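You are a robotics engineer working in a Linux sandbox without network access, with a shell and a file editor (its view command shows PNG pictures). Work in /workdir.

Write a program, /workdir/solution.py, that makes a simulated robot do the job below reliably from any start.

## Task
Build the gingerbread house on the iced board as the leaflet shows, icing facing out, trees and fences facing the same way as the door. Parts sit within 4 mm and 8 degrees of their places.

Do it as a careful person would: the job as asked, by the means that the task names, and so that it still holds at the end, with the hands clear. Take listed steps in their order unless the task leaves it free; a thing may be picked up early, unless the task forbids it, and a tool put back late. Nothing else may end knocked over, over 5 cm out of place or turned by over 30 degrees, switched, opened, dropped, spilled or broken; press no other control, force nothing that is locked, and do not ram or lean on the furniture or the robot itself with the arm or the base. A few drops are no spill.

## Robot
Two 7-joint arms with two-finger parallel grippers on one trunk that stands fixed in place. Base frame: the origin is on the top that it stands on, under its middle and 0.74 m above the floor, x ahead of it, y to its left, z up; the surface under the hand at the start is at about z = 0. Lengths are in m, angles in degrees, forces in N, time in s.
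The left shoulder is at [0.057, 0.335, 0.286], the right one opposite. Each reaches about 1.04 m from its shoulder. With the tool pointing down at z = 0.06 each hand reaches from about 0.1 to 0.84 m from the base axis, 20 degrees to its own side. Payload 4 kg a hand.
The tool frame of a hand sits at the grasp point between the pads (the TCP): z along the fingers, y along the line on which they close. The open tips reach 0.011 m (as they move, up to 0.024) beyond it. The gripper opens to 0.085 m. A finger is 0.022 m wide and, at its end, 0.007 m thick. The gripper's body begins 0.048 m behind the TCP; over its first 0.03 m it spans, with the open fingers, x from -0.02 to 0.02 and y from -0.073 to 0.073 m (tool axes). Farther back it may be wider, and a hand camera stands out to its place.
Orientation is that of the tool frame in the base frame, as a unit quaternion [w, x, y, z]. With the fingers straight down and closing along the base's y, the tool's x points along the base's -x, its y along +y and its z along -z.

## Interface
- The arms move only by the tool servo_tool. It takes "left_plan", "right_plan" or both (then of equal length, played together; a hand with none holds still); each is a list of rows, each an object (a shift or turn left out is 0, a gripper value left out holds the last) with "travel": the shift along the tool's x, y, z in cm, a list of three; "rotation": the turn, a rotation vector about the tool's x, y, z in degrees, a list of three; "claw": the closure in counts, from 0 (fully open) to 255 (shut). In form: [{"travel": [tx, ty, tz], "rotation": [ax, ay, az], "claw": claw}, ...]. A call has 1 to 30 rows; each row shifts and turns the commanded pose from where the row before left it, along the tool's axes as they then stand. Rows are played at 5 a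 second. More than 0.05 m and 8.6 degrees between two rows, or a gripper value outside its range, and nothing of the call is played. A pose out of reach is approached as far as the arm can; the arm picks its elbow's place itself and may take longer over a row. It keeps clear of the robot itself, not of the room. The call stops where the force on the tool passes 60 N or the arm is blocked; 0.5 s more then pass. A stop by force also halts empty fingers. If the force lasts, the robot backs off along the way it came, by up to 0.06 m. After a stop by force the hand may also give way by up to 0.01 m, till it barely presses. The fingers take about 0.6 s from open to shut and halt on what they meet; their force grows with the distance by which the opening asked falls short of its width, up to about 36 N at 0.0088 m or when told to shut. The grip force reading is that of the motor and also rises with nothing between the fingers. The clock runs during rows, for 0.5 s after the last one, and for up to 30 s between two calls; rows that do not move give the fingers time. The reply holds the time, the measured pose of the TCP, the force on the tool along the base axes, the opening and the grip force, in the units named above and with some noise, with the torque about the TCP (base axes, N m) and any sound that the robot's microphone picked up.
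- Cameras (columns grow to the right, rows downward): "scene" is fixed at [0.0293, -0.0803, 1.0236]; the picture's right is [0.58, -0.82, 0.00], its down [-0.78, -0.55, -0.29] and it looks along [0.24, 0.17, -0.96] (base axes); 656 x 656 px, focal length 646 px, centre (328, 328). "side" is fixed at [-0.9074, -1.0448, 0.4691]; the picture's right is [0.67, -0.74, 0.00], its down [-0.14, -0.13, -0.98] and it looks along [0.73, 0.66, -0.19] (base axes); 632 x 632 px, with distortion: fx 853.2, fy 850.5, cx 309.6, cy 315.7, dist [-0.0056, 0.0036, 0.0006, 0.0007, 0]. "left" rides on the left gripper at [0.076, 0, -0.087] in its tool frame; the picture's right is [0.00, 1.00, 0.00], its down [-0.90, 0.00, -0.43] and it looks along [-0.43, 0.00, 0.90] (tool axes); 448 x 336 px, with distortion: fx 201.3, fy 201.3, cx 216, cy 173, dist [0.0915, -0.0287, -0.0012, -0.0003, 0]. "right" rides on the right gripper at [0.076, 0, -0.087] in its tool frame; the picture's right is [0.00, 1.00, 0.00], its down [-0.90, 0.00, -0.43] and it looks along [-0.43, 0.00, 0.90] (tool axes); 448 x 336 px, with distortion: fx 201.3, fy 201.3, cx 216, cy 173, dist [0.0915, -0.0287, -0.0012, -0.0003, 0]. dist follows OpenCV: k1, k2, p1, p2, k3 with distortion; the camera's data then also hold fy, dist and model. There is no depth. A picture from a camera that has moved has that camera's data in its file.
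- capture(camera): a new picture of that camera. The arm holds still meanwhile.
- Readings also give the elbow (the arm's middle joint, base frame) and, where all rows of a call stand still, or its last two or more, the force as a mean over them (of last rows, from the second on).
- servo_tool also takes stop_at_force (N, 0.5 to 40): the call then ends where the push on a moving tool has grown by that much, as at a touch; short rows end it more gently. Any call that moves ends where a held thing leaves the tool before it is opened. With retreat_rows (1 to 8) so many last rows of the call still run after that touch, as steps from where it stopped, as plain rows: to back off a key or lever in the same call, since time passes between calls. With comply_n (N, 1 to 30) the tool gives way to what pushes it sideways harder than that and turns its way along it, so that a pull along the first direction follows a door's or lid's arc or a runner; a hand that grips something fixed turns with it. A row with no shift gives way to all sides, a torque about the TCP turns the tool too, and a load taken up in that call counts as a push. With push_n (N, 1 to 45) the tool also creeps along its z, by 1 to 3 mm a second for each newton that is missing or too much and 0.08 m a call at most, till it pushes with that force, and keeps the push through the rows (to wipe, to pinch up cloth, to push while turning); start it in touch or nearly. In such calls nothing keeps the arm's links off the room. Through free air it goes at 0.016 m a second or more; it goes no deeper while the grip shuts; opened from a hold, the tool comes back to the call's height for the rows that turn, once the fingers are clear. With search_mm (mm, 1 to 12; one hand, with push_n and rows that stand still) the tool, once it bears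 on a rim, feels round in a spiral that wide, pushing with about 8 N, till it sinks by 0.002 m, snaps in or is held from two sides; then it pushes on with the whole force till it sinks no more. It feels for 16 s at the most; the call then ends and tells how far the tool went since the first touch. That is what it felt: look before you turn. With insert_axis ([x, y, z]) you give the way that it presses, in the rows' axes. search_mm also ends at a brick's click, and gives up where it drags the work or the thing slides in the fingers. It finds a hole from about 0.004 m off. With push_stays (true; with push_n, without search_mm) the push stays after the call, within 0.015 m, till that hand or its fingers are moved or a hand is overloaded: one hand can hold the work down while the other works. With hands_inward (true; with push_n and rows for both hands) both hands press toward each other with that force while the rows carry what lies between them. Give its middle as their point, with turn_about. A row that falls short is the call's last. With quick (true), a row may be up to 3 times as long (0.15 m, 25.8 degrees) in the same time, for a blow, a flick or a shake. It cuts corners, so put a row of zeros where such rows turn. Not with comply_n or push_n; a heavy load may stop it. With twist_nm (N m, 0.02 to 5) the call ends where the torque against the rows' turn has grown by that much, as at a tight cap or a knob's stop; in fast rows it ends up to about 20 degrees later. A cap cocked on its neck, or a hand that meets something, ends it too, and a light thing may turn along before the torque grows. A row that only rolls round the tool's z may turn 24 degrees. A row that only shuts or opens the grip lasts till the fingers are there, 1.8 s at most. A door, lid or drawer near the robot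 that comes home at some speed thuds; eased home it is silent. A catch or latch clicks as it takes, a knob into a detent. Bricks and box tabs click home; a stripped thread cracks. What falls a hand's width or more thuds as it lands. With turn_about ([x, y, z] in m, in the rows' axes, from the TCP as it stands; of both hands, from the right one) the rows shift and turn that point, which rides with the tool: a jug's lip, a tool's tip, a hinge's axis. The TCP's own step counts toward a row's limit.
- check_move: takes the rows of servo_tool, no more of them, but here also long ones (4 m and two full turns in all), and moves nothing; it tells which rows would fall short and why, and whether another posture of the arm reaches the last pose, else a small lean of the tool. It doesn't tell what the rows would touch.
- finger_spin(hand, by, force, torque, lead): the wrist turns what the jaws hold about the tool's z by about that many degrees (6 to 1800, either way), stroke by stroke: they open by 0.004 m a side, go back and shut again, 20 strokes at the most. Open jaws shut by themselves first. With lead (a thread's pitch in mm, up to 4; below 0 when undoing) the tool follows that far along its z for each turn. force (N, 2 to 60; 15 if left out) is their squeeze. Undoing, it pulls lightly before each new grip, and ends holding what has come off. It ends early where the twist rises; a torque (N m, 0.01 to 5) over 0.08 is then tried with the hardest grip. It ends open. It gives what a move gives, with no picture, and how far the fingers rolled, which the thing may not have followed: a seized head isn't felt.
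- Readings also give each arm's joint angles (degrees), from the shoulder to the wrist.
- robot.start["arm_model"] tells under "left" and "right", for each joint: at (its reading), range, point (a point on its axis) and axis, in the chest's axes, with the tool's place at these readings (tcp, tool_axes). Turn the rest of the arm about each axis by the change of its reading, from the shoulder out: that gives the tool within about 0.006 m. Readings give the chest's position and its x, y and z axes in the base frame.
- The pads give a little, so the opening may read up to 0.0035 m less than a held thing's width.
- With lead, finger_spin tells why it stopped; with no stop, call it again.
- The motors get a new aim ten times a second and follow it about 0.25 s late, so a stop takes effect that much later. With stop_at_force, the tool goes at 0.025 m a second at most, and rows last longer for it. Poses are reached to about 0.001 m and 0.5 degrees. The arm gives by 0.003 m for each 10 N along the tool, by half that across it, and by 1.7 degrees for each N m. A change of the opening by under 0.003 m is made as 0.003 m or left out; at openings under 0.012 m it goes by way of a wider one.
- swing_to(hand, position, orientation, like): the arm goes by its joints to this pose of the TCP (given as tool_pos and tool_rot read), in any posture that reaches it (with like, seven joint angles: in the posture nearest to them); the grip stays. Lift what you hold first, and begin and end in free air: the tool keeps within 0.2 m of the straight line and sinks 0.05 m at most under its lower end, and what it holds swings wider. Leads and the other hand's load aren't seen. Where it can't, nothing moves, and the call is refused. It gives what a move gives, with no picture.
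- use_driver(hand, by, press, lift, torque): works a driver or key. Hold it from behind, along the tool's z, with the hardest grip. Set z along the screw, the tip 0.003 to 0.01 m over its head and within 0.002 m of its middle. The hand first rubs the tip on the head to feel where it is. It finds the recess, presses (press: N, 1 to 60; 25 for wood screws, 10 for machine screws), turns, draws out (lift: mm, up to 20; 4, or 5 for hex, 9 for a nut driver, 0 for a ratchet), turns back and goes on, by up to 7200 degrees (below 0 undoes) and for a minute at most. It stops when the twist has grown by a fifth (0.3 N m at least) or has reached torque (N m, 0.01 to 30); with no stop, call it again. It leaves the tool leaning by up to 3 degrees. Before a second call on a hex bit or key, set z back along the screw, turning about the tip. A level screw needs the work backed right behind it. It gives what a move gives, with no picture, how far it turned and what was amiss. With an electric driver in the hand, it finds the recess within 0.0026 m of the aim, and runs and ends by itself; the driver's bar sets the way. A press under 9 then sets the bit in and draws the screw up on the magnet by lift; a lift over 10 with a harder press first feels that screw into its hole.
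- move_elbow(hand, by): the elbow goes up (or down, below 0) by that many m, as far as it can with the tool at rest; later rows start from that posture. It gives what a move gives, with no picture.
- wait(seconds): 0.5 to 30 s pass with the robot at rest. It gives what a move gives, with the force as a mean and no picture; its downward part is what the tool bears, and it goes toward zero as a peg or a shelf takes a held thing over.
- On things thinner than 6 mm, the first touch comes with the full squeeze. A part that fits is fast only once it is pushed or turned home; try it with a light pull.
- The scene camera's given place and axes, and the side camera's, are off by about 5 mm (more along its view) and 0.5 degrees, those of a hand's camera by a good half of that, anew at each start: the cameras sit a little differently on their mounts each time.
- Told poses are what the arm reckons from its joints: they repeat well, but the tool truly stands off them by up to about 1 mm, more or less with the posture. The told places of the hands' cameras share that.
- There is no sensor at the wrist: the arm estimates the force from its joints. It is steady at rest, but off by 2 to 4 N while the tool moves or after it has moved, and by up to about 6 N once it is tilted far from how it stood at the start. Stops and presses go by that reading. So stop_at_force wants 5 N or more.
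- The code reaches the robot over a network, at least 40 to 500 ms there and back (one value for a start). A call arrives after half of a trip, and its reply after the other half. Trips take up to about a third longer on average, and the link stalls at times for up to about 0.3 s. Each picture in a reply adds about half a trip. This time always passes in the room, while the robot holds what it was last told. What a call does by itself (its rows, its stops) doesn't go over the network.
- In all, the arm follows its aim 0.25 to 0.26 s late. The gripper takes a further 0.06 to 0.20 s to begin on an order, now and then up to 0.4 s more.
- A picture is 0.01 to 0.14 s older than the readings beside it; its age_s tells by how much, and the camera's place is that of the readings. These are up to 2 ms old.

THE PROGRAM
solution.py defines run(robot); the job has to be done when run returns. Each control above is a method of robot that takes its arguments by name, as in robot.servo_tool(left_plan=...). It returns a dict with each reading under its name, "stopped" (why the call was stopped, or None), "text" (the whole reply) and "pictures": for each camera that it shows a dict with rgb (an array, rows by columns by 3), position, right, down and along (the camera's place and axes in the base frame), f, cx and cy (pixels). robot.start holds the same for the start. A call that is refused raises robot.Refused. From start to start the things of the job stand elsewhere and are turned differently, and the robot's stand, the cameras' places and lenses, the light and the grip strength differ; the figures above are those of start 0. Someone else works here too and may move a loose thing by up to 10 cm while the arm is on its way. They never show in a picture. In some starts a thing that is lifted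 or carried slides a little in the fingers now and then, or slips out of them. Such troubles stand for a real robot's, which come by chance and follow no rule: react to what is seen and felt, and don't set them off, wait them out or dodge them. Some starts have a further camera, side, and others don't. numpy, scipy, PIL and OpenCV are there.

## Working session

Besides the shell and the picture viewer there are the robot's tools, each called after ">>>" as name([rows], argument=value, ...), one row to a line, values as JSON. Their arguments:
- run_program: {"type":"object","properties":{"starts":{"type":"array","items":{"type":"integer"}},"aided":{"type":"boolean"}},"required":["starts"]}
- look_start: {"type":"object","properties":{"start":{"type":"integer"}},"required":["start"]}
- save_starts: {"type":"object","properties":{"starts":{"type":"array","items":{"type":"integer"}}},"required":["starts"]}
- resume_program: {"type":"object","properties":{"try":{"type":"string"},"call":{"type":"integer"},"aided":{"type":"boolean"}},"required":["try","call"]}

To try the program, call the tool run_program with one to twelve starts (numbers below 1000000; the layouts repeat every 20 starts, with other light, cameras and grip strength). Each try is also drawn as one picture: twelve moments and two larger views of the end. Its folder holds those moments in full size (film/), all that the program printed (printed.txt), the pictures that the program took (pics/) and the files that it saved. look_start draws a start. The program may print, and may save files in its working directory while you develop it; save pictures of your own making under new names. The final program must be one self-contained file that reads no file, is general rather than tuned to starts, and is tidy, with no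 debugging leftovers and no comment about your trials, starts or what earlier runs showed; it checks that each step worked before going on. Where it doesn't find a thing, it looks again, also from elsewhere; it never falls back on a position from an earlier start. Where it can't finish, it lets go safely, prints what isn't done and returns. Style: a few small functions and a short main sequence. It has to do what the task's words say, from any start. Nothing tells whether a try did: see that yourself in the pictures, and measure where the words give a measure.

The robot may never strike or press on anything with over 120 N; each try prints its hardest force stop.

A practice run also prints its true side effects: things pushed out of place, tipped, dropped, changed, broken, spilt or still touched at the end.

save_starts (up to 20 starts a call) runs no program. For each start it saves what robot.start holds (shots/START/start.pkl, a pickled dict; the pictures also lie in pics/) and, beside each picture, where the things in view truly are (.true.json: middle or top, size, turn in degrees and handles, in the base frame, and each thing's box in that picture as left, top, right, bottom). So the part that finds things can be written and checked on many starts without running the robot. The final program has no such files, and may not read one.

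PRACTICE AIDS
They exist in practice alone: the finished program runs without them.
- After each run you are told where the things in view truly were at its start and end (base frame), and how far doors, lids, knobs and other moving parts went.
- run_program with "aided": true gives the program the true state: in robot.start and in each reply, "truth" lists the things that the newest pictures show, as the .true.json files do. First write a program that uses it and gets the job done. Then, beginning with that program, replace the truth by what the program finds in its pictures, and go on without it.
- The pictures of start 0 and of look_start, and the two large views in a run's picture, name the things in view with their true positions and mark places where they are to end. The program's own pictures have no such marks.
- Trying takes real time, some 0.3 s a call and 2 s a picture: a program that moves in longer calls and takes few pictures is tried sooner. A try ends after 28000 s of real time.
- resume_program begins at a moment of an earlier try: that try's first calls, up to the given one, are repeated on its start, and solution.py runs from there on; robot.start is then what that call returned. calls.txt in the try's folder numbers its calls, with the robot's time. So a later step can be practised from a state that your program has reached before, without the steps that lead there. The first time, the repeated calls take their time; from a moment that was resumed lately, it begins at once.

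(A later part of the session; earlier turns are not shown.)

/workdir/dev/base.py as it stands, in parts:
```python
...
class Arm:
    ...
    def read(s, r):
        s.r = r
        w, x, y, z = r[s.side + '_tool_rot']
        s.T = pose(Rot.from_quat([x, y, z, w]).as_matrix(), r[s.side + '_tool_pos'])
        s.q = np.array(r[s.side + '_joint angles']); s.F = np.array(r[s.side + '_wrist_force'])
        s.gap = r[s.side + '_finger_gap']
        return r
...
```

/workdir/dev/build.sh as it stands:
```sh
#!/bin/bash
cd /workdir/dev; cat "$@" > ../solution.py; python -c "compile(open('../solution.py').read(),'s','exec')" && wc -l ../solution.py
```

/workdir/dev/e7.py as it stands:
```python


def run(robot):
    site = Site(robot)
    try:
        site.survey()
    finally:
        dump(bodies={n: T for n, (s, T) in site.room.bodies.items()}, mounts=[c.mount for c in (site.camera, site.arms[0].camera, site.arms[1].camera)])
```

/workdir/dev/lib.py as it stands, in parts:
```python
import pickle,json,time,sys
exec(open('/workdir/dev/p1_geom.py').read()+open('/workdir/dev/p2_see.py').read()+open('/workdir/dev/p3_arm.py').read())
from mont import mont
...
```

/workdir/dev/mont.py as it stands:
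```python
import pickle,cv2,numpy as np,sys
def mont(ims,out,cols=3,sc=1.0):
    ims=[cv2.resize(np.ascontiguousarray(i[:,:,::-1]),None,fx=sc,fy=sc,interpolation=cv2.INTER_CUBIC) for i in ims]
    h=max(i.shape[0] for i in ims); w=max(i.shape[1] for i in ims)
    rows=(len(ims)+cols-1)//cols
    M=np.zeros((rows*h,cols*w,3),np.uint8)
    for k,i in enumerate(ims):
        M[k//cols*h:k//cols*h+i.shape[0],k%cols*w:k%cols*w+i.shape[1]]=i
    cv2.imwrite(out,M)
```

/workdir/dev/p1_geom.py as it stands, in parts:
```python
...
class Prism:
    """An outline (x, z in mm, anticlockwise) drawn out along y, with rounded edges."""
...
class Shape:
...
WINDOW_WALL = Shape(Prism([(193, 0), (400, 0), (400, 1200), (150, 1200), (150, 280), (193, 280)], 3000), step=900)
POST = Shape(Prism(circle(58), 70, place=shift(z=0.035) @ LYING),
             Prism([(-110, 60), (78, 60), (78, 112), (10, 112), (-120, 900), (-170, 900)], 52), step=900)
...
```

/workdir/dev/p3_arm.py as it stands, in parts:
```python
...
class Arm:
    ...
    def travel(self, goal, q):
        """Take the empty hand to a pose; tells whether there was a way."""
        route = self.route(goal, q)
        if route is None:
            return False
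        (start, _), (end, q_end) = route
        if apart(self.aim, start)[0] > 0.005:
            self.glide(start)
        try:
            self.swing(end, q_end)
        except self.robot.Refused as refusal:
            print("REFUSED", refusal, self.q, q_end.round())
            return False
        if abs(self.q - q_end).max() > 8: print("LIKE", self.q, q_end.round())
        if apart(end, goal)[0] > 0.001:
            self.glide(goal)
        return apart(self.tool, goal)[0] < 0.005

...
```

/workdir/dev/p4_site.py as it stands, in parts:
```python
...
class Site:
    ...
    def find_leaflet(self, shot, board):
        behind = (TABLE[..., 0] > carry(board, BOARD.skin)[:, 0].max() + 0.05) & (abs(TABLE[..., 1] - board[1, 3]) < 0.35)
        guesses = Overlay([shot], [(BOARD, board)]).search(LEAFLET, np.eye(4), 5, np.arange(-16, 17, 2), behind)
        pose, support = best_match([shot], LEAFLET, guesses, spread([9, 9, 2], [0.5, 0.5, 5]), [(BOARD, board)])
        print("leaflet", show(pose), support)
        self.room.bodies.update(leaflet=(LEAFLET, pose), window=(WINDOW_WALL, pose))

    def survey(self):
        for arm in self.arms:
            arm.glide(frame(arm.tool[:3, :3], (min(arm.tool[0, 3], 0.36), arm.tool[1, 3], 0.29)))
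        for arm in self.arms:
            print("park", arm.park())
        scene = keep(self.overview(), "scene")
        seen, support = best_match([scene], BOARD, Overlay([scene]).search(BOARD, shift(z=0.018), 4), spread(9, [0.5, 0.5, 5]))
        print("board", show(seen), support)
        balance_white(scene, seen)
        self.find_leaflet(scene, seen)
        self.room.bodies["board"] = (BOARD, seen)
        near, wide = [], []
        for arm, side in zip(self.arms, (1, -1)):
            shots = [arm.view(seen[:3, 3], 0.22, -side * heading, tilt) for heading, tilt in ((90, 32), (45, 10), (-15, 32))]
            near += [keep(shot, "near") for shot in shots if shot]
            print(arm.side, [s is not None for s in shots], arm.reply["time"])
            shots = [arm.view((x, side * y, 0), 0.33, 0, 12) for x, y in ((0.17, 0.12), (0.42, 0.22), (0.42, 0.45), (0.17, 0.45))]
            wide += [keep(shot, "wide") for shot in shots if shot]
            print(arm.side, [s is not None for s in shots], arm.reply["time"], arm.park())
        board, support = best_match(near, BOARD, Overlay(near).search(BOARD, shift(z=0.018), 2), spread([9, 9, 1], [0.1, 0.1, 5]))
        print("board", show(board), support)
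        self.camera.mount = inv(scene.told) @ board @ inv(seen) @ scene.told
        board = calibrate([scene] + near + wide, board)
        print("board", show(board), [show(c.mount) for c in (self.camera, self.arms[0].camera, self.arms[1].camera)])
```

>>> run_program(starts=[2,12])

```text
start 2: the program ran to its end; ended at 92 s after 38 calls; force stops 0; side effects: none; picture: runs/009_start2/film.png
truly, at the start (base frame, m): iced board middle [0.228, -0.131, 0.009], turned -97.0 degrees; door gable middle [0.353, 0.076, 0.059], turned -96.0 degrees; window gable middle [0.367, 0.216, 0.059], turned -96.0 degrees; gingerbread wall middle [0.307, 0.222, 0.038], turned -96.0 degrees; biscuit tree middle [0.297, -0.314, 0.041], turned -102.0 degrees; biscuit fence middle [0.233, -0.33, 0.025], turned -102.0 degrees; gingerbread wall middle [0.293, 0.082, 0.038], turned -96.0 degrees; biscuit tree middle [0.282, -0.389, 0.041], turned -102.0 degrees; biscuit fence middle [0.213, -0.428, 0.025], turned -102.0 degrees; red lollipop middle [0.429, -0.382, 0.008], turned 82.0 degrees; roof slab middle [0.157, 0.186, 0.012], turned -88.0 degrees; roof slab middle [0.169, 0.042, 0.012], turned -83.0 degrees; biscuit chimney middle [0.056, -0.204, 0.019], turned 21.0 degrees; gingerbread leaflet middle [0.519, -0.117, 0.133], turned -92.0 degrees; biscuit rack middle [0.33, 0.149, 0.009], turned -96.0 degrees; chilled dough log middle [0.315, -0.55, 0.04], turned -90.0 degrees
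truly, at the end (base frame, m): iced board middle [0.228, -0.131, 0.009], turned -97.0 degrees; door gable middle [0.341, 0.076, 0.058], turned -97.0 degrees; window gable middle [0.366, 0.214, 0.059], turned -96.0 degrees; gingerbread wall middle [0.306, 0.221, 0.038], turned -97.0 degrees; biscuit tree middle [0.297, -0.314, 0.041], turned -102.0 degrees; biscuit fence middle [0.233, -0.33, 0.025], turned -102.0 degrees; gingerbread wall middle [0.287, 0.082, 0.038], turned -97.0 degrees; biscuit tree middle [0.282, -0.389, 0.041], turned -102.0 degrees; biscuit fence middle [0.213, -0.428, 0.025], turned -102.0 degrees; red lollipop middle [0.429, -0.382, 0.008], turned 82.0 degrees; roof slab middle [0.157, 0.186, 0.012], turned -88.0 degrees; roof slab middle [0.169, 0.042, 0.012], turned -83.0 degrees; biscuit chimney middle [0.056, -0.204, 0.019], turned 21.0 degrees; piston rod middle [0.175, -0.64, 0.05], turned -90.0 degrees; star disc middle [0.175, -0.568, 0.033], turned -90.0 degrees; clear barrel middle [0.315, -0.64, 0.05], turned -90.0 degrees
LIKE [-51.8   2.7  11.7 113.1  -0.7  64.4  63.9] [-63.   3.  -0. 113.   0.  64.  63.]
park True
park True
board [ 235.52 -140.38   15.87] ypr [-97.3   -0.03   0.21] 1.0
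leaflet [ 430.74 -123.22    1.2 ] ypr [-2.07  0.11 -0.29] 1.0
left [True, True, True] 31.3
left [True, True, True, True] 49.7 True
right [True, True, True] 70.0
right [True, True, True, True] 88.8 True
board [ 229.65 -132.48   16.63] ypr [-97.47  -0.13  -0.05] 0.41329807329051754
board [ 228.62 -130.97   18.79] ypr [-97.32   0.03   0.05] ['[-4.1   2.87 -6.16] ypr [ 0.06 -0.14 -0.28]', '[ 2.21  1.93 -2.3 ] ypr [-0.14  0.07 -0.03]', '[ 0.68 -0.82 -3.97] ypr [-0.19  0.41  0.17]']

start 12: the program ran to its end; ended at 73 s after 39 calls; force stops 0; side effects: none; picture: runs/009_start12/film.png
truly, at the start (base frame, m): iced board middle [0.29, 0.116, 0.009], turned -85.0 degrees; door gable middle [0.41, 0.31, 0.059], turned -90.0 degrees; window gable middle [0.41, 0.45, 0.059], turned -90.0 degrees; gingerbread wall middle [0.35, 0.45, 0.038], turned -90.0 degrees; biscuit tree middle [0.295, -0.061, 0.041], turned -100.0 degrees; biscuit fence middle [0.231, -0.079, 0.025], turned -100.0 degrees; gingerbread wall middle [0.35, 0.31, 0.038], turned -90.0 degrees; biscuit tree middle [0.282, -0.136, 0.041], turned -100.0 degrees; biscuit fence middle [0.214, -0.177, 0.025], turned -100.0 degrees; red lollipop middle [0.091, -0.003, 0.008], turned -165.0 degrees; roof slab middle [0.083, 0.474, 0.012], turned 154.0 degrees; roof slab middle [0.251, 0.278, 0.012], turned -85.0 degrees; biscuit chimney middle [0.137, -0.137, 0.019], turned 9.0 degrees; gingerbread leaflet middle [0.553, 0.067, 0.133], turned -90.0 degrees; biscuit rack middle [0.38, 0.38, 0.009], turned -90.0 degrees; biscuit rack middle [0.252, -0.133, 0.009], turned -100.0 degrees
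truly, at the end (base frame, m): iced board middle [0.29, 0.116, 0.009], turned -85.0 degrees; door gable middle [0.41, 0.31, 0.059], turned -90.0 degrees; window gable middle [0.41, 0.45, 0.059], turned -90.0 degrees; gingerbread wall middle [0.35, 0.45, 0.038], turned -90.0 degrees; biscuit tree middle [0.295, -0.061, 0.041], turned -100.0 degrees; biscuit fence middle [0.231, -0.079, 0.025], turned -100.0 degrees; gingerbread wall middle [0.35, 0.31, 0.038], turned -90.0 degrees; biscuit tree middle [0.282, -0.136, 0.041], turned -100.0 degrees; biscuit fence middle [0.214, -0.177, 0.025], turned -100.0 degrees; red lollipop middle [0.091, -0.003, 0.008], turned -165.0 degrees; roof slab middle [0.083, 0.474, 0.012], turned 154.0 degrees; roof slab middle [0.251, 0.278, 0.012], turned -85.0 degrees; biscuit chimney middle [0.137, -0.137, 0.019], turned 9.0 degrees; white piston middle [0.225, -0.63, 0.014], turned -90.0 degrees; press foot middle [0.315, -0.52, 0.013], turned -90.0 degrees; black cross handle middle [0.395, -0.68, 0.008], turned -90.0 degrees
park True
LIKE [-55.5   2.5   7.9 113.3  -0.5  64.1  63.8] [-63.   3.  -0. 113.   0.  64.  63.]
park True
board [295.93 117.72  20.1 ] ypr [-84.97   0.17   0.09] 1.0
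leaflet [462.73  68.9    4.72] ypr [-0.5   0.    0.21] 1.0
left [True, True, True] 25.8
LIKE [ -55.4    2.8    7.8  112.9   -0.3   64.4 -116.9] [ -63.    3.   -0.  113.    0.   64. -117.]
left [True, True, True, True] 41.0 True
right [True, True, True] 55.9
right [True, True, True, True] 70.8 True
board [288.68 116.95  19.96] ypr [-84.57  -0.15  -0.04] 0.6754556029468787
board [290.44 115.86  19.15] ypr [-84.79  -0.11   0.15] ['[-3.18  4.37 -1.16] ypr [-0.25  0.14 -0.1 ]', '[1.19 1.42 3.53] ypr [ 0.12 -0.11  0.21]', '[-0.02  2.36 -1.14] ypr [ 0.17 -0.13 -0.23]']
```

```bash
cd /workdir/dev; python - <<'E'
import pickle
from mont import mont
L=pickle.load(open('../runs/009_start12/log.pkl','rb'))['shots']
mont([s['rgb'] for s in L[1:]],'../v/a.png',4,0.85)
E
```

```text
(no output)
```

View /workdir/v/a.png

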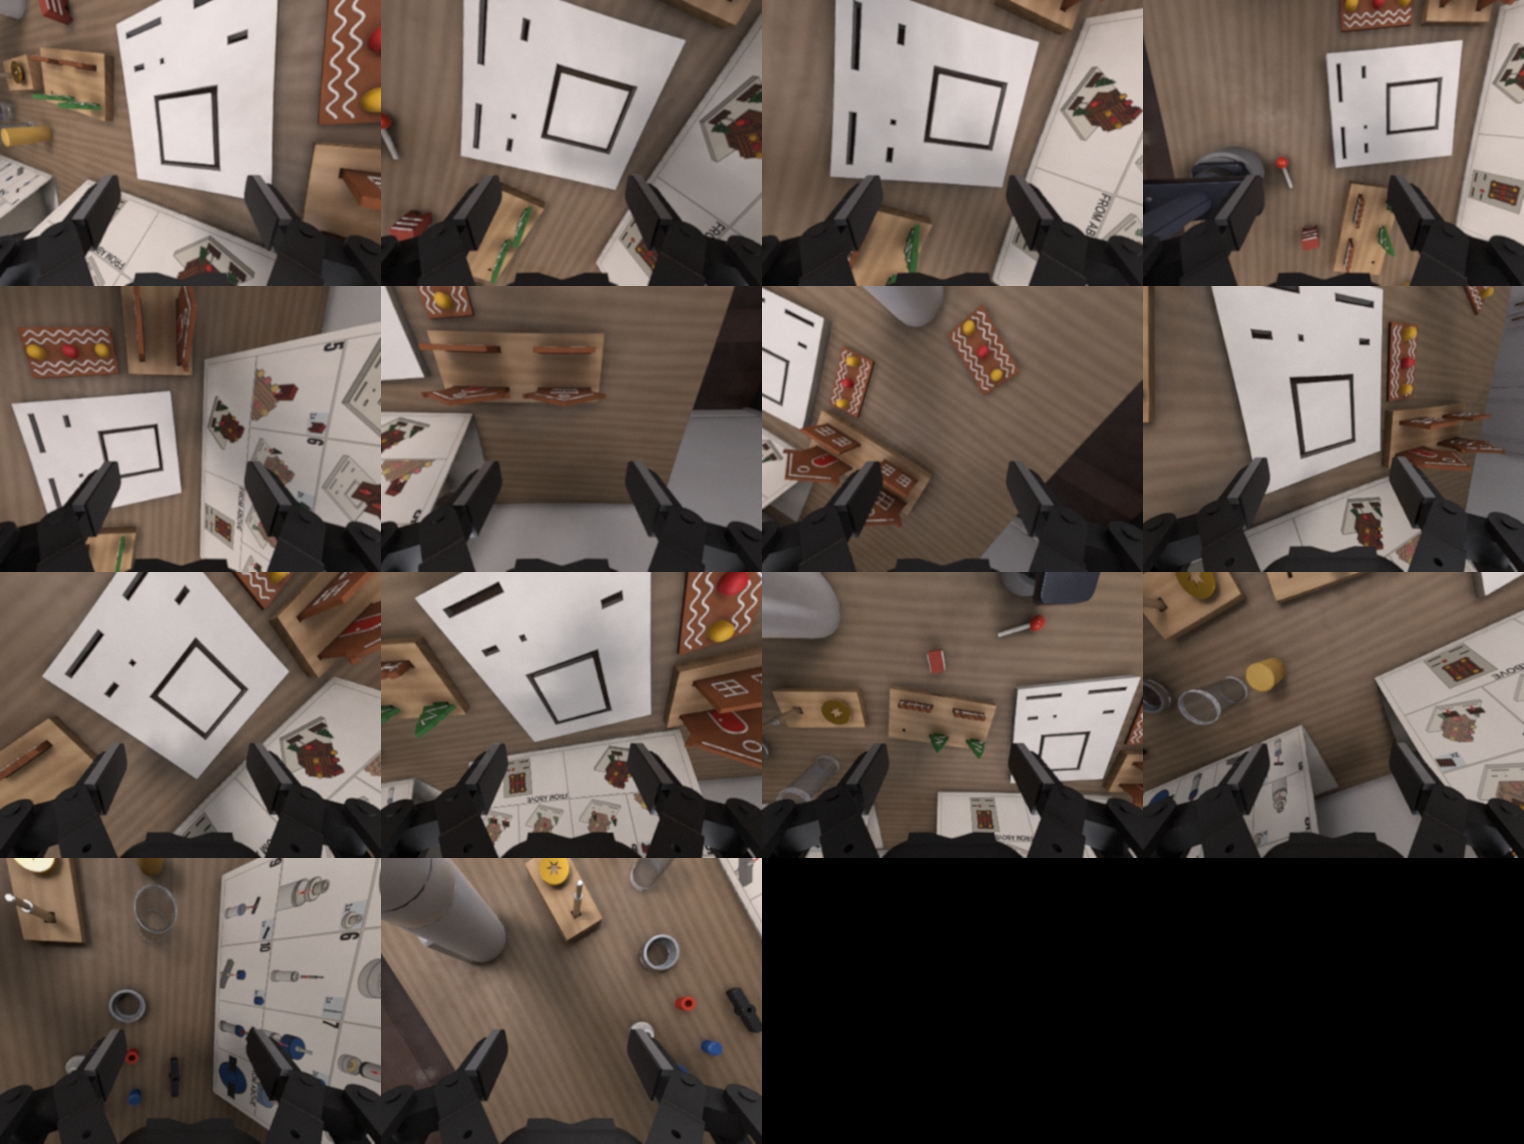

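```bash
cd /workdir/dev; python - <<'E'
s=open('p1_geom.py').read()
s=s.replace('''POST = Shape(''','''UNSEEN = Shape(Prism([(-900, 0), (400, 0), (400, 280), (130, 280), (35, 115), (-900, 115)], 3000), step=900)
POST = Shape(''')
open('p1_geom.py','w').write(s)
s=open('p4_site.py').read()
s=s.replace("window=(WINDOW_WALL, pose))","window=(WINDOW_WALL, pose), unseen=(UNSEEN, pose))")
s=s.replace("seen[:3, 3], 0.22,","seen[:3, 3], 0.24,").replace("(0.42, 0.22), (0.42, 0.45)","(0.38, 0.22), (0.38, 0.45)")
open('p4_site.py','w').write(s)
s=open('p3_arm.py').read()
s=s.replace('''if abs(self.q - q_end).max() > 8:''','''if abs(self.q - q_end).max() > 20:''')
open('p3_arm.py','w').write(s)
E
./build.sh p1_geom.py p2_see.py p3_arm.py p4_site.py dbg.py e7.py
```

```text
864 ../solution.py
```

>>> run_program(starts=[0,1,2,3,4,5,6,7,8,9])

```text
start 0: the program ran to its end; ended at 72 s after 44 calls; force stops 0; side effects: none; picture: runs/010_start0/film.png
truly, at the start (base frame, m): iced board middle [0.346, 0.009, 0.009], turned -93.0 degrees; door gable middle [0.467, 0.25, 0.059], turned -86.0 degrees; window gable middle [0.458, 0.39, 0.059], turned -86.0 degrees; gingerbread wall middle [0.399, 0.386, 0.038], turned -86.0 degrees; biscuit tree middle [0.42, -0.17, 0.041], turned -115.0 degrees; biscuit fence middle [0.353, -0.169, 0.025], turned -115.0 degrees; gingerbread wall middle [0.407, 0.246, 0.038], turned -86.0 degrees; biscuit tree middle [0.387, -0.238, 0.041], turned -115.0 degrees; biscuit fence middle [0.311, -0.26, 0.025], turned -115.0 degrees; red lollipop middle [0.184, -0.1, 0.008], turned 176.0 degrees; roof slab middle [0.218, 0.361, 0.012], turned -126.0 degrees; roof slab middle [0.193, 0.206, 0.012], turned -164.0 degrees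; biscuit chimney middle [0.487, -0.165, 0.019], turned -147.0 degrees; gingerbread leaflet middle [0.629, 0.02, 0.133], turned -90.0 degrees; biscuit rack middle [0.433, 0.318, 0.009], turned -86.0 degrees; biscuit rack middle [0.359, -0.227, 0.009], turned -115.0 degrees
truly, at the end (base frame, m): iced board middle [0.346, 0.009, 0.009], turned -93.0 degrees; door gable middle [0.467, 0.25, 0.059], turned -86.0 degrees; window gable middle [0.458, 0.39, 0.059], turned -86.0 degrees; gingerbread wall middle [0.399, 0.386, 0.038], turned -86.0 degrees; biscuit tree middle [0.42, -0.17, 0.041], turned -115.0 degrees; biscuit fence middle [0.353, -0.169, 0.025], turned -115.0 degrees; gingerbread wall middle [0.407, 0.246, 0.038], turned -86.0 degrees; biscuit tree middle [0.387, -0.238, 0.041], turned -115.0 degrees; biscuit fence middle [0.311, -0.26, 0.025], turned -115.0 degrees; red lollipop middle [0.184, -0.1, 0.008], turned 176.0 degrees; roof slab middle [0.218, 0.361, 0.012], turned -126.0 degrees; roof slab middle [0.193, 0.206, 0.012], turned -164.0 degrees; biscuit chimney middle [0.487, -0.165, 0.019], turned -147.0 degrees; piston rod middle [0.275, -0.49, 0.05], turned -90.0 degrees; white piston middle [0.275, -0.73, 0.014], turned -90.0 degrees; press foot middle [0.365, -0.62, 0.013], turned -90.0 degrees
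park True
park True
board [334.57   2.21  30.49] ypr [-92.33  -0.25   0.18] 1.0
leaflet [526.44  12.4    3.65] ypr [ 0.33  0.05 -0.06] 0.7523809523809524
left [True, True, True] 25.3
left [True, True, True, True] 38.6 True
right [True, True, True] 58.7
right [True, True, True, True] 70.2 True
board [345.81   7.21  19.43] ypr [-92.75  -0.12  -0.06] 0.6373626373626373
board [346.29   8.12  19.01] ypr [-92.53  -0.08  -0.01] ['[ 5.47 -6.56 14.84] ypr [ 0.26 -0.2   0.16]', '[1.19 1.96 3.18] ypr [-0.05  0.17 -0.09]', '[1.4  1.16 0.42] ypr [-0.3  -0.14  0.19]']

start 1: the program ran to its end; ended at 117 s after 44 calls; force stops 0; side effects: none; picture: runs/010_start1/film.png
truly, at the start (base frame, m): iced board middle [0.239, -0.138, 0.009], turned -88.0 degrees; door gable middle [0.371, 0.052, 0.059], turned -94.0 degrees; window gable middle [0.381, 0.192, 0.059], turned -94.0 degrees; gingerbread wall middle [0.321, 0.196, 0.038], turned -94.0 degrees; biscuit tree middle [0.289, -0.318, 0.041], turned -85.0 degrees; biscuit fence middle [0.232, -0.352, 0.025], turned -85.0 degrees; gingerbread wall middle [0.311, 0.056, 0.038], turned -94.0 degrees; biscuit tree middle [0.296, -0.394, 0.041], turned -85.0 degrees; biscuit fence middle [0.241, -0.451, 0.025], turned -85.0 degrees; red lollipop middle [0.393, -0.328, 0.008], turned -68.0 degrees; roof slab middle [0.056, 0.182, 0.012], turned -15.0 degrees; roof slab middle [0.184, 0.031, 0.012], turned -77.0 degrees; biscuit chimney middle [0.404, -0.4, 0.019], turned -86.0 degrees; gingerbread leaflet middle [0.529, -0.13, 0.133], turned -90.0 degrees; chilled dough log middle [0.315, -0.55, 0.04], turned -90.0 degrees; biscuit rack middle [0.267, -0.399, 0.009], turned -85.0 degrees
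truly, at the end (base frame, m): iced board middle [0.239, -0.138, 0.009], turned -88.0 degrees; door gable middle [0.371, 0.052, 0.059], turned -94.0 degrees; window gable middle [0.381, 0.192, 0.059], turned -94.0 degrees; gingerbread wall middle [0.321, 0.196, 0.038], turned -94.0 degrees; biscuit tree middle [0.289, -0.318, 0.041], turned -85.0 degrees; biscuit fence middle [0.232, -0.352, 0.025], turned -85.0 degrees; gingerbread wall middle [0.311, 0.056, 0.038], turned -94.0 degrees; biscuit tree middle [0.296, -0.394, 0.041], turned -85.0 degrees; biscuit fence middle [0.241, -0.451, 0.025], turned -85.0 degrees; red lollipop middle [0.393, -0.328, 0.008], turned -68.0 degrees; roof slab middle [0.056, 0.182, 0.012], turned -15.0 degrees; roof slab middle [0.184, 0.031, 0.012], turned -77.0 degrees; biscuit chimney middle [0.404, -0.4, 0.019], turned -86.0 degrees; piston rod middle [0.175, -0.64, 0.05], turned -90.0 degrees; star disc middle [0.175, -0.568, 0.033], turned -90.0 degrees; clear barrel middle [0.315, -0.64, 0.05], turned -90.0 degrees
park True
park True
board [ 240.34 -121.55   11.77] ypr [-88.04   0.16   0.09] 1.0
leaflet [ 434.33 -113.2    -0.54] ypr [0.2  0.07 0.5 ] 1.0
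left [True, True, True] 46.9
left [True, True, True, True] 64.4 True
right [True, True, True] 93.7
right [True, True, True, True] 113.8 True
board [ 238.16 -137.64   19.47] ypr [-88.46   0.    -0.07] 0.8153678077203205
board [ 238.25 -137.24   19.57] ypr [-88.3    0.02  -0.05] ['[ 0.24 -8.24 -4.84] ypr [0.24 0.12 0.43]', '[-0.3   0.29 -0.27] ypr [-0.16  0.1   0.05]', '[0.95 1.58 1.1 ] ypr [-0.14 -0.01 -0.  ]']

start 2: the program ran to its end; ended at 127 s after 44 calls; force stops 0; side effects: none; picture: runs/010_start2/film.png
truly, at the start (base frame, m): iced board middle [0.228, -0.131, 0.009], turned -97.0 degrees; door gable middle [0.353, 0.076, 0.059], turned -96.0 degrees; window gable middle [0.367, 0.216, 0.059], turned -96.0 degrees; gingerbread wall middle [0.307, 0.222, 0.038], turned -96.0 degrees; biscuit tree middle [0.297, -0.314, 0.041], turned -102.0 degrees; biscuit fence middle [0.233, -0.33, 0.025], turned -102.0 degrees; gingerbread wall middle [0.293, 0.082, 0.038], turned -96.0 degrees; biscuit tree middle [0.282, -0.389, 0.041], turned -102.0 degrees; biscuit fence middle [0.213, -0.428, 0.025], turned -102.0 degrees; red lollipop middle [0.429, -0.382, 0.008], turned 82.0 degrees; roof slab middle [0.157, 0.186, 0.012], turned -88.0 degrees; roof slab middle [0.169, 0.042, 0.012], turned -83.0 degrees; biscuit chimney middle [0.056, -0.204, 0.019], turned 21.0 degrees; gingerbread leaflet middle [0.519, -0.117, 0.133], turned -92.0 degrees; biscuit rack middle [0.33, 0.149, 0.009], turned -96.0 degrees; chilled dough log middle [0.315, -0.55, 0.04], turned -90.0 degrees
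truly, at the end (base frame, m): iced board middle [0.228, -0.131, 0.009], turned -97.0 degrees; door gable middle [0.353, 0.076, 0.059], turned -96.0 degrees; window gable middle [0.367, 0.216, 0.059], turned -96.0 degrees; gingerbread wall middle [0.307, 0.222, 0.038], turned -96.0 degrees; biscuit tree middle [0.297, -0.314, 0.041], turned -102.0 degrees; biscuit fence middle [0.233, -0.33, 0.025], turned -102.0 degrees; gingerbread wall middle [0.293, 0.082, 0.038], turned -96.0 degrees; biscuit tree middle [0.282, -0.389, 0.041], turned -102.0 degrees; biscuit fence middle [0.213, -0.428, 0.025], turned -102.0 degrees; red lollipop middle [0.429, -0.382, 0.008], turned 82.0 degrees; roof slab middle [0.157, 0.186, 0.012], turned -88.0 degrees; roof slab middle [0.169, 0.042, 0.012], turned -83.0 degrees; biscuit chimney middle [0.056, -0.204, 0.019], turned 21.0 degrees; piston rod middle [0.175, -0.64, 0.05], turned -90.0 degrees; star disc middle [0.175, -0.568, 0.033], turned -90.0 degrees; clear barrel middle [0.315, -0.64, 0.05], turned -90.0 degrees
park True
park True
board [ 235.52 -140.38   15.87] ypr [-97.3   -0.03   0.21] 1.0
leaflet [ 430.74 -123.22    1.19] ypr [-2.07  0.11 -0.29] 1.0
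left [True, True, True] 52.1
left [True, True, True, True] 71.2 True
right [True, True, True] 103.8
right [True, True, True, True] 124.3 True
board [ 228.8  -129.71   16.82] ypr [-97.6    0.03  -0.01] 0.32519139628144367
board [ 228.25 -130.77   18.08] ypr [-97.21   0.05  -0.01] ['[-3.78  2.84 -5.57] ypr [-0.04 -0.16 -0.33]', '[ 2.17  0.84 -2.06] ypr [-0.2   0.18 -0.03]', '[ 0.79 -0.96 -3.52] ypr [-0.25  0.54  0.24]']

start 3: the program crashed; ended at 10 s after 5 calls; force stops 0; side effects: none; picture: runs/010_start3/film.png
truly, at the start (base frame, m): iced board middle [0.357, -0.027, 0.009], turned -92.0 degrees; door gable middle [0.468, 0.205, 0.059], turned -95.0 degrees; window gable middle [0.48, 0.344, 0.059], turned -95.0 degrees; gingerbread wall middle [0.42, 0.35, 0.038], turned -95.0 degrees; biscuit tree middle [0.415, -0.182, 0.041], turned -90.0 degrees; biscuit fence middle [0.355, -0.21, 0.025], turned -90.0 degrees; gingerbread wall middle [0.409, 0.21, 0.038], turned -95.0 degrees; biscuit tree middle [0.415, -0.258, 0.041], turned -90.0 degrees; biscuit fence middle [0.355, -0.31, 0.025], turned -90.0 degrees; red lollipop middle [0.542, -0.375, 0.008], turned -109.0 degrees; roof slab middle [0.24, 0.293, 0.012], turned 66.0 degrees; roof slab middle [0.265, 0.158, 0.012], turned -57.0 degrees; biscuit chimney middle [0.23, -0.242, 0.019], turned -150.0 degrees; biscuit rack middle [0.385, -0.26, 0.009], turned -90.0 degrees; chilled dough log middle [0.415, -0.45, 0.04], turned -90.0 degrees; gingerbread leaflet middle [0.629, -0.03, 0.133], turned -90.0 degrees
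truly, at the end (base frame, m): iced board middle [0.357, -0.027, 0.009], turned -92.0 degrees; door gable middle [0.468, 0.205, 0.059], turned -95.0 degrees; window gable middle [0.48, 0.344, 0.059], turned -95.0 degrees; gingerbread wall middle [0.42, 0.35, 0.038], turned -95.0 degrees; biscuit tree middle [0.415, -0.182, 0.041], turned -90.0 degrees; biscuit fence middle [0.355, -0.21, 0.025], turned -90.0 degrees; gingerbread wall middle [0.409, 0.21, 0.038], turned -95.0 degrees; biscuit tree middle [0.415, -0.258, 0.041], turned -90.0 degrees; biscuit fence middle [0.355, -0.31, 0.025], turned -90.0 degrees; red lollipop middle [0.542, -0.375, 0.008], turned -109.0 degrees; roof slab middle [0.24, 0.293, 0.012], turned 66.0 degrees; roof slab middle [0.265, 0.158, 0.012], turned -57.0 degrees; biscuit chimney middle [0.23, -0.242, 0.019], turned -150.0 degrees; piston rod middle [0.275, -0.54, 0.05], turned -90.0 degrees; star disc middle [0.275, -0.468, 0.033], turned -90.0 degrees; parts holder middle [0.275, -0.5, 0.016], turned -90.0 degrees
park True
park True
board [707.18 650.43  20.7 ] ypr [-97.96  -0.06  -0.13] 0.15966386554621848
Traceback (most recent call last):
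  File "solution.py", line 862, in run
    site.survey()
    ~~~~~~~~~~~^^
  File "solution.py", line 798, in survey
    self.find_leaflet(scene, seen)
    ~~~~~~~~~~~~~~~~~^^^^^^^^^^^^^
  File "solution.py", line 786, in find_leaflet
    print("leaflet", show(pose), support)
                     ~~~~^^^^^^
  File "solution.py", line 818, in show
    def show(T): return '%s ypr %s' % (T[:3, 3] * 1000, Rotation.from_matrix(T[:3, :3]).as_euler('ZYX', degrees=True))
                                       ~^^^^^^^
TypeError: 'NoneType' object is not subscriptable

start 4: the program ran to its end; ended at 119 s after 43 calls; force stops 0; side effects: none; picture: runs/010_start4/film.png
truly, at the start (base frame, m): iced board middle [0.391, -0.034, 0.009], turned -85.0 degrees; door gable middle [0.404, 0.189, 0.059], turned -90.0 degrees; window gable middle [0.403, 0.329, 0.059], turned -90.0 degrees; gingerbread wall middle [0.343, 0.328, 0.038], turned -90.0 degrees; biscuit tree middle [0.381, -0.213, 0.041], turned -85.0 degrees; biscuit fence middle [0.324, -0.246, 0.025], turned -85.0 degrees; gingerbread wall middle [0.344, 0.188, 0.038], turned -90.0 degrees; biscuit tree middle [0.388, -0.289, 0.041], turned -85.0 degrees; biscuit fence middle [0.332, -0.346, 0.025], turned -85.0 degrees; red lollipop middle [0.513, -0.325, 0.008], turned 113.0 degrees; roof slab middle [0.242, 0.359, 0.012], turned -156.0 degrees; roof slab middle [0.23, 0.174, 0.012], turned 136.0 degrees; biscuit chimney middle [0.183, -0.325, 0.019], turned 82.0 degrees; gingerbread leaflet middle [0.629, -0.03, 0.133], turned -90.0 degrees; biscuit rack middle [0.358, -0.294, 0.009], turned -85.0 degrees; biscuit rack middle [0.374, 0.258, 0.009], turned -90.0 degrees
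truly, at the end (base frame, m): iced board middle [0.391, -0.034, 0.009], turned -85.0 degrees; door gable middle [0.404, 0.189, 0.059], turned -90.0 degrees; window gable middle [0.403, 0.329, 0.059], turned -90.0 degrees; gingerbread wall middle [0.343, 0.328, 0.038], turned -90.0 degrees; biscuit tree middle [0.381, -0.213, 0.041], turned -85.0 degrees; biscuit fence middle [0.324, -0.246, 0.025], turned -85.0 degrees; gingerbread wall middle [0.344, 0.188, 0.038], turned -90.0 degrees; biscuit tree middle [0.388, -0.289, 0.041], turned -85.0 degrees; biscuit fence middle [0.332, -0.346, 0.025], turned -85.0 degrees; red lollipop middle [0.513, -0.325, 0.008], turned 113.0 degrees; roof slab middle [0.242, 0.359, 0.012], turned -156.0 degrees; roof slab middle [0.23, 0.174, 0.012], turned 136.0 degrees; biscuit chimney middle [0.183, -0.325, 0.019], turned 82.0 degrees; piston rod middle [0.275, -0.54, 0.05], turned -90.0 degrees; star disc middle [0.275, -0.468, 0.033], turned -90.0 degrees; parts holder middle [0.275, -0.5, 0.016], turned -90.0 degrees
park True
park True
board [399.75 -30.62  17.37] ypr [-84.71  -0.08   0.43] 1.0
leaflet [541.59 -26.04   2.45] ypr [ 0.16 -0.01  0.07] 1.0
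left [True, True, True] 45.3
left [True, True, True, True] 61.9 True
right [True, True, True] 99.4
right [True, True, True, True] 115.8 True
board [391.64 -35.69  16.95] ypr [-84.82   0.15   0.11] 0.5951772013153087
board [391.11 -33.41  18.66] ypr [-84.77   0.06   0.03] ['[ 1.96  0.41 -4.01] ypr [ 0.09 -0.08 -0.43]', '[-0.86 -1.87 -3.43] ypr [-0.17  0.02 -0.32]', '[-0.34  3.23  2.42] ypr [ 0.26  0.11 -0.14]']

start 5: the program ran to its end; ended at 107 s after 43 calls; force stops 0; side effects: none; picture: runs/010_start5/film.png
truly, at the start (base frame, m): iced board middle [0.365, -0.03, 0.009], turned -90.0 degrees; door gable middle [0.462, 0.175, 0.059], turned -92.0 degrees; window gable middle [0.467, 0.315, 0.059], turned -92.0 degrees; gingerbread wall middle [0.407, 0.317, 0.038], turned -92.0 degrees; biscuit tree middle [0.34, -0.177, 0.041], turned -59.0 degrees; biscuit fence middle [0.303, -0.232, 0.025], turned -59.0 degrees; gingerbread wall middle [0.402, 0.177, 0.038], turned -92.0 degrees; biscuit tree middle [0.379, -0.242, 0.041], turned -59.0 degrees; biscuit fence middle [0.355, -0.318, 0.025], turned -59.0 degrees; red lollipop middle [0.488, -0.24, 0.008], turned -14.0 degrees; roof slab middle [0.142, 0.198, 0.012], turned 145.0 degrees; roof slab middle [0.284, 0.14, 0.012], turned -91.0 degrees; biscuit chimney middle [0.196, -0.148, 0.019], turned -137.0 degrees; biscuit rack middle [0.435, 0.246, 0.009], turned -92.0 degrees; gingerbread leaflet middle [0.629, -0.03, 0.133], turned -90.0 degrees; biscuit rack middle [0.354, -0.26, 0.009], turned -59.0 degrees
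truly, at the end (base frame, m): iced board middle [0.365, -0.03, 0.009], turned -90.0 degrees; door gable middle [0.462, 0.175, 0.059], turned -92.0 degrees; window gable middle [0.467, 0.315, 0.059], turned -92.0 degrees; gingerbread wall middle [0.407, 0.317, 0.038], turned -92.0 degrees; biscuit tree middle [0.34, -0.177, 0.041], turned -59.0 degrees; biscuit fence middle [0.303, -0.232, 0.025], turned -59.0 degrees; gingerbread wall middle [0.402, 0.177, 0.038], turned -92.0 degrees; biscuit tree middle [0.379, -0.242, 0.041], turned -59.0 degrees; biscuit fence middle [0.355, -0.318, 0.025], turned -59.0 degrees; red lollipop middle [0.488, -0.24, 0.008], turned -14.0 degrees; roof slab middle [0.142, 0.198, 0.012], turned 145.0 degrees; roof slab middle [0.284, 0.14, 0.012], turned -91.0 degrees; biscuit chimney middle [0.196, -0.148, 0.019], turned -137.0 degrees; piston rod middle [0.275, -0.54, 0.05], turned -90.0 degrees; star disc middle [0.275, -0.468, 0.033], turned -90.0 degrees; parts holder middle [0.275, -0.5, 0.016], turned -90.0 degrees
park True
park True
board [365.19 -23.63  20.82] ypr [-90.06   0.01   0.18] 1.0
leaflet [532.97 -23.96   5.44] ypr [-0.22  0.01 -0.15] 1.0
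left [True, True, True] 42.0
left [True, True, True, True] 56.7 True
right [True, True, True] 90.0
right [True, True, True, True] 104.5 True
board [367.15 -26.9   15.33] ypr [-89.84  -0.2   -0.24] 0.4815205913410771
board [365.   -29.57  17.95] ypr [-89.98  -0.09   0.01] ['[ 2.75 -1.81  3.05] ypr [-0.11  0.18 -0.13]', '[-2.46  0.74  5.56] ypr [-0.25 -0.06 -0.39]', '[ 2.32 -0.06 -5.96] ypr [ 0.17 -0.2  -0.  ]']

start 6: the program ran to its end; ended at 120 s after 43 calls; force stops 0; side effects: none; picture: runs/010_start6/film.png
truly, at the start (base frame, m): iced board middle [0.4, -0.019, 0.009], turned -88.0 degrees; door gable middle [0.468, 0.196, 0.059], turned -94.0 degrees; window gable middle [0.478, 0.336, 0.059], turned -94.0 degrees; gingerbread wall middle [0.418, 0.34, 0.038], turned -94.0 degrees; biscuit tree middle [0.39, -0.171, 0.041], turned -83.0 degrees; biscuit fence middle [0.334, -0.206, 0.025], turned -83.0 degrees; gingerbread wall middle [0.408, 0.2, 0.038], turned -94.0 degrees; biscuit tree middle [0.4, -0.246, 0.041], turned -83.0 degrees; biscuit fence middle [0.347, -0.305, 0.025], turned -83.0 degrees; red lollipop middle [0.515, -0.367, 0.008], turned -70.0 degrees; roof slab middle [0.208, 0.293, 0.012], turned 158.0 degrees; roof slab middle [0.275, 0.15, 0.012], turned -93.0 degrees; biscuit chimney middle [0.224, -0.209, 0.019], turned 50.0 degrees; biscuit rack middle [0.37, -0.252, 0.009], turned -83.0 degrees; gingerbread leaflet middle [0.628, 0.01, 0.133], turned -90.0 degrees; biscuit rack middle [0.443, 0.268, 0.009], turned -94.0 degrees
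truly, at the end (base frame, m): iced board middle [0.4, -0.019, 0.009], turned -88.0 degrees; door gable middle [0.468, 0.196, 0.059], turned -94.0 degrees; window gable middle [0.478, 0.336, 0.059], turned -94.0 degrees; gingerbread wall middle [0.418, 0.34, 0.038], turned -94.0 degrees; biscuit tree middle [0.39, -0.171, 0.041], turned -83.0 degrees; biscuit fence middle [0.334, -0.206, 0.025], turned -83.0 degrees; gingerbread wall middle [0.408, 0.2, 0.038], turned -94.0 degrees; biscuit tree middle [0.4, -0.246, 0.041], turned -83.0 degrees; biscuit fence middle [0.347, -0.305, 0.025], turned -83.0 degrees; red lollipop middle [0.515, -0.367, 0.008], turned -70.0 degrees; roof slab middle [0.208, 0.293, 0.012], turned 158.0 degrees; roof slab middle [0.275, 0.15, 0.012], turned -93.0 degrees; biscuit chimney middle [0.224, -0.209, 0.019], turned 50.0 degrees; piston rod middle [0.275, -0.54, 0.05], turned -90.0 degrees; star disc middle [0.275, -0.468, 0.033], turned -90.0 degrees; parts holder middle [0.275, -0.5, 0.016], turned -90.0 degrees
park True
park True
board [398.52 -17.76  13.06] ypr [-88.29  -0.02   0.1 ] 1.0
leaflet [530.63  10.68  -1.41] ypr [-0.33  0.12  0.01] 1.0
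left [True, True, True] 45.4
left [True, True, True, True] 62.3 True
right [True, True, True] 100.3
right [True, True, True, True] 117.3 True
board [400.99 -18.93  21.18] ypr [-88.54  -0.04  -0.02] 0.621792618629174
board [400.2  -19.45  19.51] ypr [-88.11  -0.04  -0.  ] ['[-0.02 -2.55 -5.77] ypr [-0.19  0.05  0.04]', '[-1.47 -0.56  2.59] ypr [-0.11 -0.32 -0.  ]', '[-0.11 -1.97  1.09] ypr [-0.44  0.27 -0.07]']

start 7: the program ran to its end; ended at 121 s after 44 calls; force stops 0; side effects: none; picture: runs/010_start7/film.png
truly, at the start (base frame, m): iced board middle [0.35, 0.03, 0.009], turned -88.0 degrees; door gable middle [0.371, 0.221, 0.059], turned -101.0 degrees; window gable middle [0.399, 0.358, 0.059], turned -101.0 degrees; gingerbread wall middle [0.34, 0.37, 0.038], turned -101.0 degrees; biscuit tree middle [0.389, -0.113, 0.041], turned -84.0 degrees; biscuit fence middle [0.332, -0.147, 0.025], turned -84.0 degrees; gingerbread wall middle [0.313, 0.232, 0.038], turned -101.0 degrees; biscuit tree middle [0.397, -0.188, 0.041], turned -84.0 degrees; biscuit fence middle [0.343, -0.247, 0.025], turned -84.0 degrees; red lollipop middle [0.111, -0.09, 0.008], turned 142.0 degrees; roof slab middle [0.198, 0.38, 0.012], turned -83.0 degrees; roof slab middle [0.062, 0.119, 0.012], turned 96.0 degrees; biscuit chimney middle [0.143, -0.237, 0.019], turned -171.0 degrees; gingerbread leaflet middle [0.579, 0.066, 0.133], turned -91.0 degrees; biscuit rack middle [0.368, -0.194, 0.009], turned -84.0 degrees; biscuit rack middle [0.356, 0.295, 0.009], turned -101.0 degrees
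truly, at the end (base frame, m): iced board middle [0.35, 0.03, 0.009], turned -88.0 degrees; door gable middle [0.371, 0.221, 0.059], turned -101.0 degrees; window gable middle [0.399, 0.358, 0.059], turned -101.0 degrees; gingerbread wall middle [0.34, 0.37, 0.038], turned -101.0 degrees; biscuit tree middle [0.389, -0.113, 0.041], turned -84.0 degrees; biscuit fence middle [0.332, -0.147, 0.025], turned -84.0 degrees; gingerbread wall middle [0.313, 0.232, 0.038], turned -101.0 degrees; biscuit tree middle [0.397, -0.188, 0.041], turned -84.0 degrees; biscuit fence middle [0.343, -0.247, 0.025], turned -84.0 degrees; red lollipop middle [0.111, -0.09, 0.008], turned 142.0 degrees; roof slab middle [0.198, 0.38, 0.012], turned -83.0 degrees; roof slab middle [0.062, 0.119, 0.012], turned 96.0 degrees; biscuit chimney middle [0.143, -0.237, 0.019], turned -171.0 degrees; piston rod middle [0.225, -0.49, 0.05], turned -90.0 degrees; press foot middle [0.315, -0.62, 0.013], turned -90.0 degrees; white piston middle [0.225, -0.73, 0.014], turned -90.0 degrees
park True
park True
board [348.48  36.22  19.58] ypr [-88.68   0.11   0.33] 1.0
leaflet [482.36  72.99   2.89] ypr [-0.97 -0.02  0.41] 1.0
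left [True, True, True] 44.6
left [True, True, True, True] 63.2 True
right [True, True, True] 99.1
right [True, True, True, True] 117.3 True
board [348.61  29.38  19.73] ypr [-88.48   0.1   -0.07] 0.48324324324324325
board [349.39  29.79  19.22] ypr [-88.36  -0.01  -0.13] ['[ 4.8  -5.14  0.1 ] ypr [-0.32  0.1  -0.37]', '[-2.78 -0.48 -4.88] ypr [-0.31  0.25  0.08]', '[-0.89 -0.35  1.92] ypr [-0.08 -0.23 -0.05]']

start 8: the program ran to its end; ended at 106 s after 43 calls; force stops 0; side effects: none; picture: runs/010_start8/film.png
truly, at the start (base frame, m): iced board middle [0.362, -0.12, 0.009], turned -89.0 degrees; door gable middle [0.464, 0.089, 0.059], turned -91.0 degrees; window gable middle [0.466, 0.229, 0.059], turned -91.0 degrees; gingerbread wall middle [0.406, 0.23, 0.038], turned -91.0 degrees; biscuit tree middle [0.415, -0.282, 0.041], turned -90.0 degrees; biscuit fence middle [0.355, -0.31, 0.025], turned -90.0 degrees; gingerbread wall middle [0.404, 0.09, 0.038], turned -91.0 degrees; biscuit tree middle [0.415, -0.358, 0.041], turned -90.0 degrees; biscuit fence middle [0.355, -0.41, 0.025], turned -90.0 degrees; red lollipop middle [0.195, -0.311, 0.008], turned -103.0 degrees; roof slab middle [0.185, 0.226, 0.012], turned -18.0 degrees; roof slab middle [0.134, 0.051, 0.012], turned 63.0 degrees; biscuit chimney middle [0.484, -0.28, 0.019], turned -174.0 degrees; gingerbread leaflet middle [0.617, -0.174, 0.133], turned -91.0 degrees; biscuit rack middle [0.385, -0.36, 0.009], turned -90.0 degrees; biscuit rack middle [0.435, 0.159, 0.009], turned -91.0 degrees
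truly, at the end (base frame, m): iced board middle [0.362, -0.12, 0.009], turned -89.0 degrees; door gable middle [0.464, 0.089, 0.059], turned -91.0 degrees; window gable middle [0.466, 0.229, 0.059], turned -91.0 degrees; gingerbread wall middle [0.406, 0.23, 0.038], turned -91.0 degrees; biscuit tree middle [0.415, -0.282, 0.041], turned -90.0 degrees; biscuit fence middle [0.355, -0.31, 0.025], turned -90.0 degrees; gingerbread wall middle [0.404, 0.09, 0.038], turned -91.0 degrees; biscuit tree middle [0.415, -0.358, 0.041], turned -90.0 degrees; biscuit fence middle [0.355, -0.41, 0.025], turned -90.0 degrees; red lollipop middle [0.195, -0.311, 0.008], turned -103.0 degrees; roof slab middle [0.185, 0.226, 0.012], turned -18.0 degrees; roof slab middle [0.134, 0.051, 0.012], turned 63.0 degrees; biscuit chimney middle [0.484, -0.28, 0.019], turned -174.0 degrees; piston rod middle [0.275, -0.64, 0.05], turned -90.0 degrees; star disc middle [0.275, -0.568, 0.033], turned -90.0 degrees; parts holder middle [0.275, -0.6, 0.016], turned -90.0 degrees
park True
park True
board [ 361.09 -124.01   14.6 ] ypr [-88.66  -0.1    0.16] 1.0
leaflet [ 520.74 -176.55   -0.15] ypr [-0.75  0.07  0.05] 1.0
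left [True, True, True] 40.6
left [True, True, True, True] 54.8 True
right [True, True, True] 89.3
right [True, True, True, True] 103.7 True
board [ 363.69 -119.38   15.83] ypr [-88.95  -0.04  -0.1 ] 0.3400211193241816
board [ 362.09 -119.32   17.56] ypr [-88.51  -0.02  -0.06] ['[ 2.02 -3.64 -1.61] ypr [-0.08 -0.2   0.02]', '[-1.07 -2.68 -1.21] ypr [ 0.03 -0.01  0.09]', '[ 1.81 -0.63 -5.16] ypr [-0.39 -0.06 -0.1 ]']

start 9: the program ran to its end; ended at 110 s after 43 calls; force stops 0; side effects: none; picture: runs/010_start9/film.png
truly, at the start (base frame, m): iced board middle [0.387, -0.13, 0.009], turned -91.0 degrees; door gable middle [0.483, 0.085, 0.059], turned -89.0 degrees; window gable middle [0.479, 0.225, 0.059], turned -89.0 degrees; gingerbread wall middle [0.419, 0.224, 0.038], turned -89.0 degrees; biscuit tree middle [0.472, -0.303, 0.041], turned -91.0 degrees; biscuit fence middle [0.412, -0.33, 0.025], turned -91.0 degrees; gingerbread wall middle [0.423, 0.084, 0.038], turned -89.0 degrees; biscuit tree middle [0.472, -0.379, 0.041], turned -91.0 degrees; biscuit fence middle [0.411, -0.43, 0.025], turned -91.0 degrees; red lollipop middle [0.196, -0.16, 0.008], turned -175.0 degrees; roof slab middle [0.183, 0.214, 0.012], turned 135.0 degrees; roof slab middle [0.244, 0.025, 0.012], turned -83.0 degrees; biscuit chimney middle [0.128, -0.181, 0.019], turned 90.0 degrees; biscuit rack middle [0.451, 0.154, 0.009], turned -89.0 degrees; gingerbread leaflet middle [0.629, -0.13, 0.133], turned -90.0 degrees; biscuit rack middle [0.441, -0.38, 0.009], turned -91.0 degrees
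truly, at the end (base frame, m): iced board middle [0.387, -0.13, 0.009], turned -91.0 degrees; door gable middle [0.483, 0.085, 0.059], turned -89.0 degrees; window gable middle [0.479, 0.225, 0.059], turned -89.0 degrees; gingerbread wall middle [0.419, 0.224, 0.038], turned -89.0 degrees; biscuit tree middle [0.472, -0.303, 0.041], turned -91.0 degrees; biscuit fence middle [0.412, -0.33, 0.025], turned -91.0 degrees; gingerbread wall middle [0.423, 0.084, 0.038], turned -89.0 degrees; biscuit tree middle [0.472, -0.379, 0.041], turned -91.0 degrees; biscuit fence middle [0.411, -0.43, 0.025], turned -91.0 degrees; red lollipop middle [0.196, -0.16, 0.008], turned -175.0 degrees; roof slab middle [0.183, 0.214, 0.012], turned 135.0 degrees; roof slab middle [0.244, 0.025, 0.012], turned -83.0 degrees; biscuit chimney middle [0.128, -0.181, 0.019], turned 90.0 degrees; piston rod middle [0.275, -0.64, 0.05], turned -90.0 degrees; star disc middle [0.275, -0.568, 0.033], turned -90.0 degrees; parts holder middle [0.275, -0.6, 0.016], turned -90.0 degrees
park True
park True
board [ 392.74 -133.2    10.09] ypr [-90.35  -0.02   0.39] 1.0
leaflet [ 539.15 -132.84   -2.47] ypr [ 0.23  0.05 -0.09] 1.0
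left [True, True, True] 41.6
left [True, True, True, True] 55.9 True
right [True, True, True] 93.6
right [True, True, True, True] 107.9 True
board [ 387.24 -126.86   18.67] ypr [-90.3    0.12  -0.02] 0.4777576853526221
board [ 387.35 -129.45   18.4 ] ypr [-90.5    0.11   0.1 ] ['[-2.12 -2.23 -9.86] ypr [ 0.18 -0.09 -0.27]', '[1.85 2.94 1.08] ypr [ 0.26 -0.24 -0.06]', '[-0.81 -3.73 -0.53] ypr [-0.17 -0.3  -0.14]']
```

```bash
ls /workdir/runs
```

```text
002_start17
003_start0
004_start0
005_start0
006_start0
007_start0
008_start0
009_start12
009_start2
010_start0
010_start1
010_start2
010_start3
010_start4
010_start5
010_start6
010_start7
010_start8
010_start9
```

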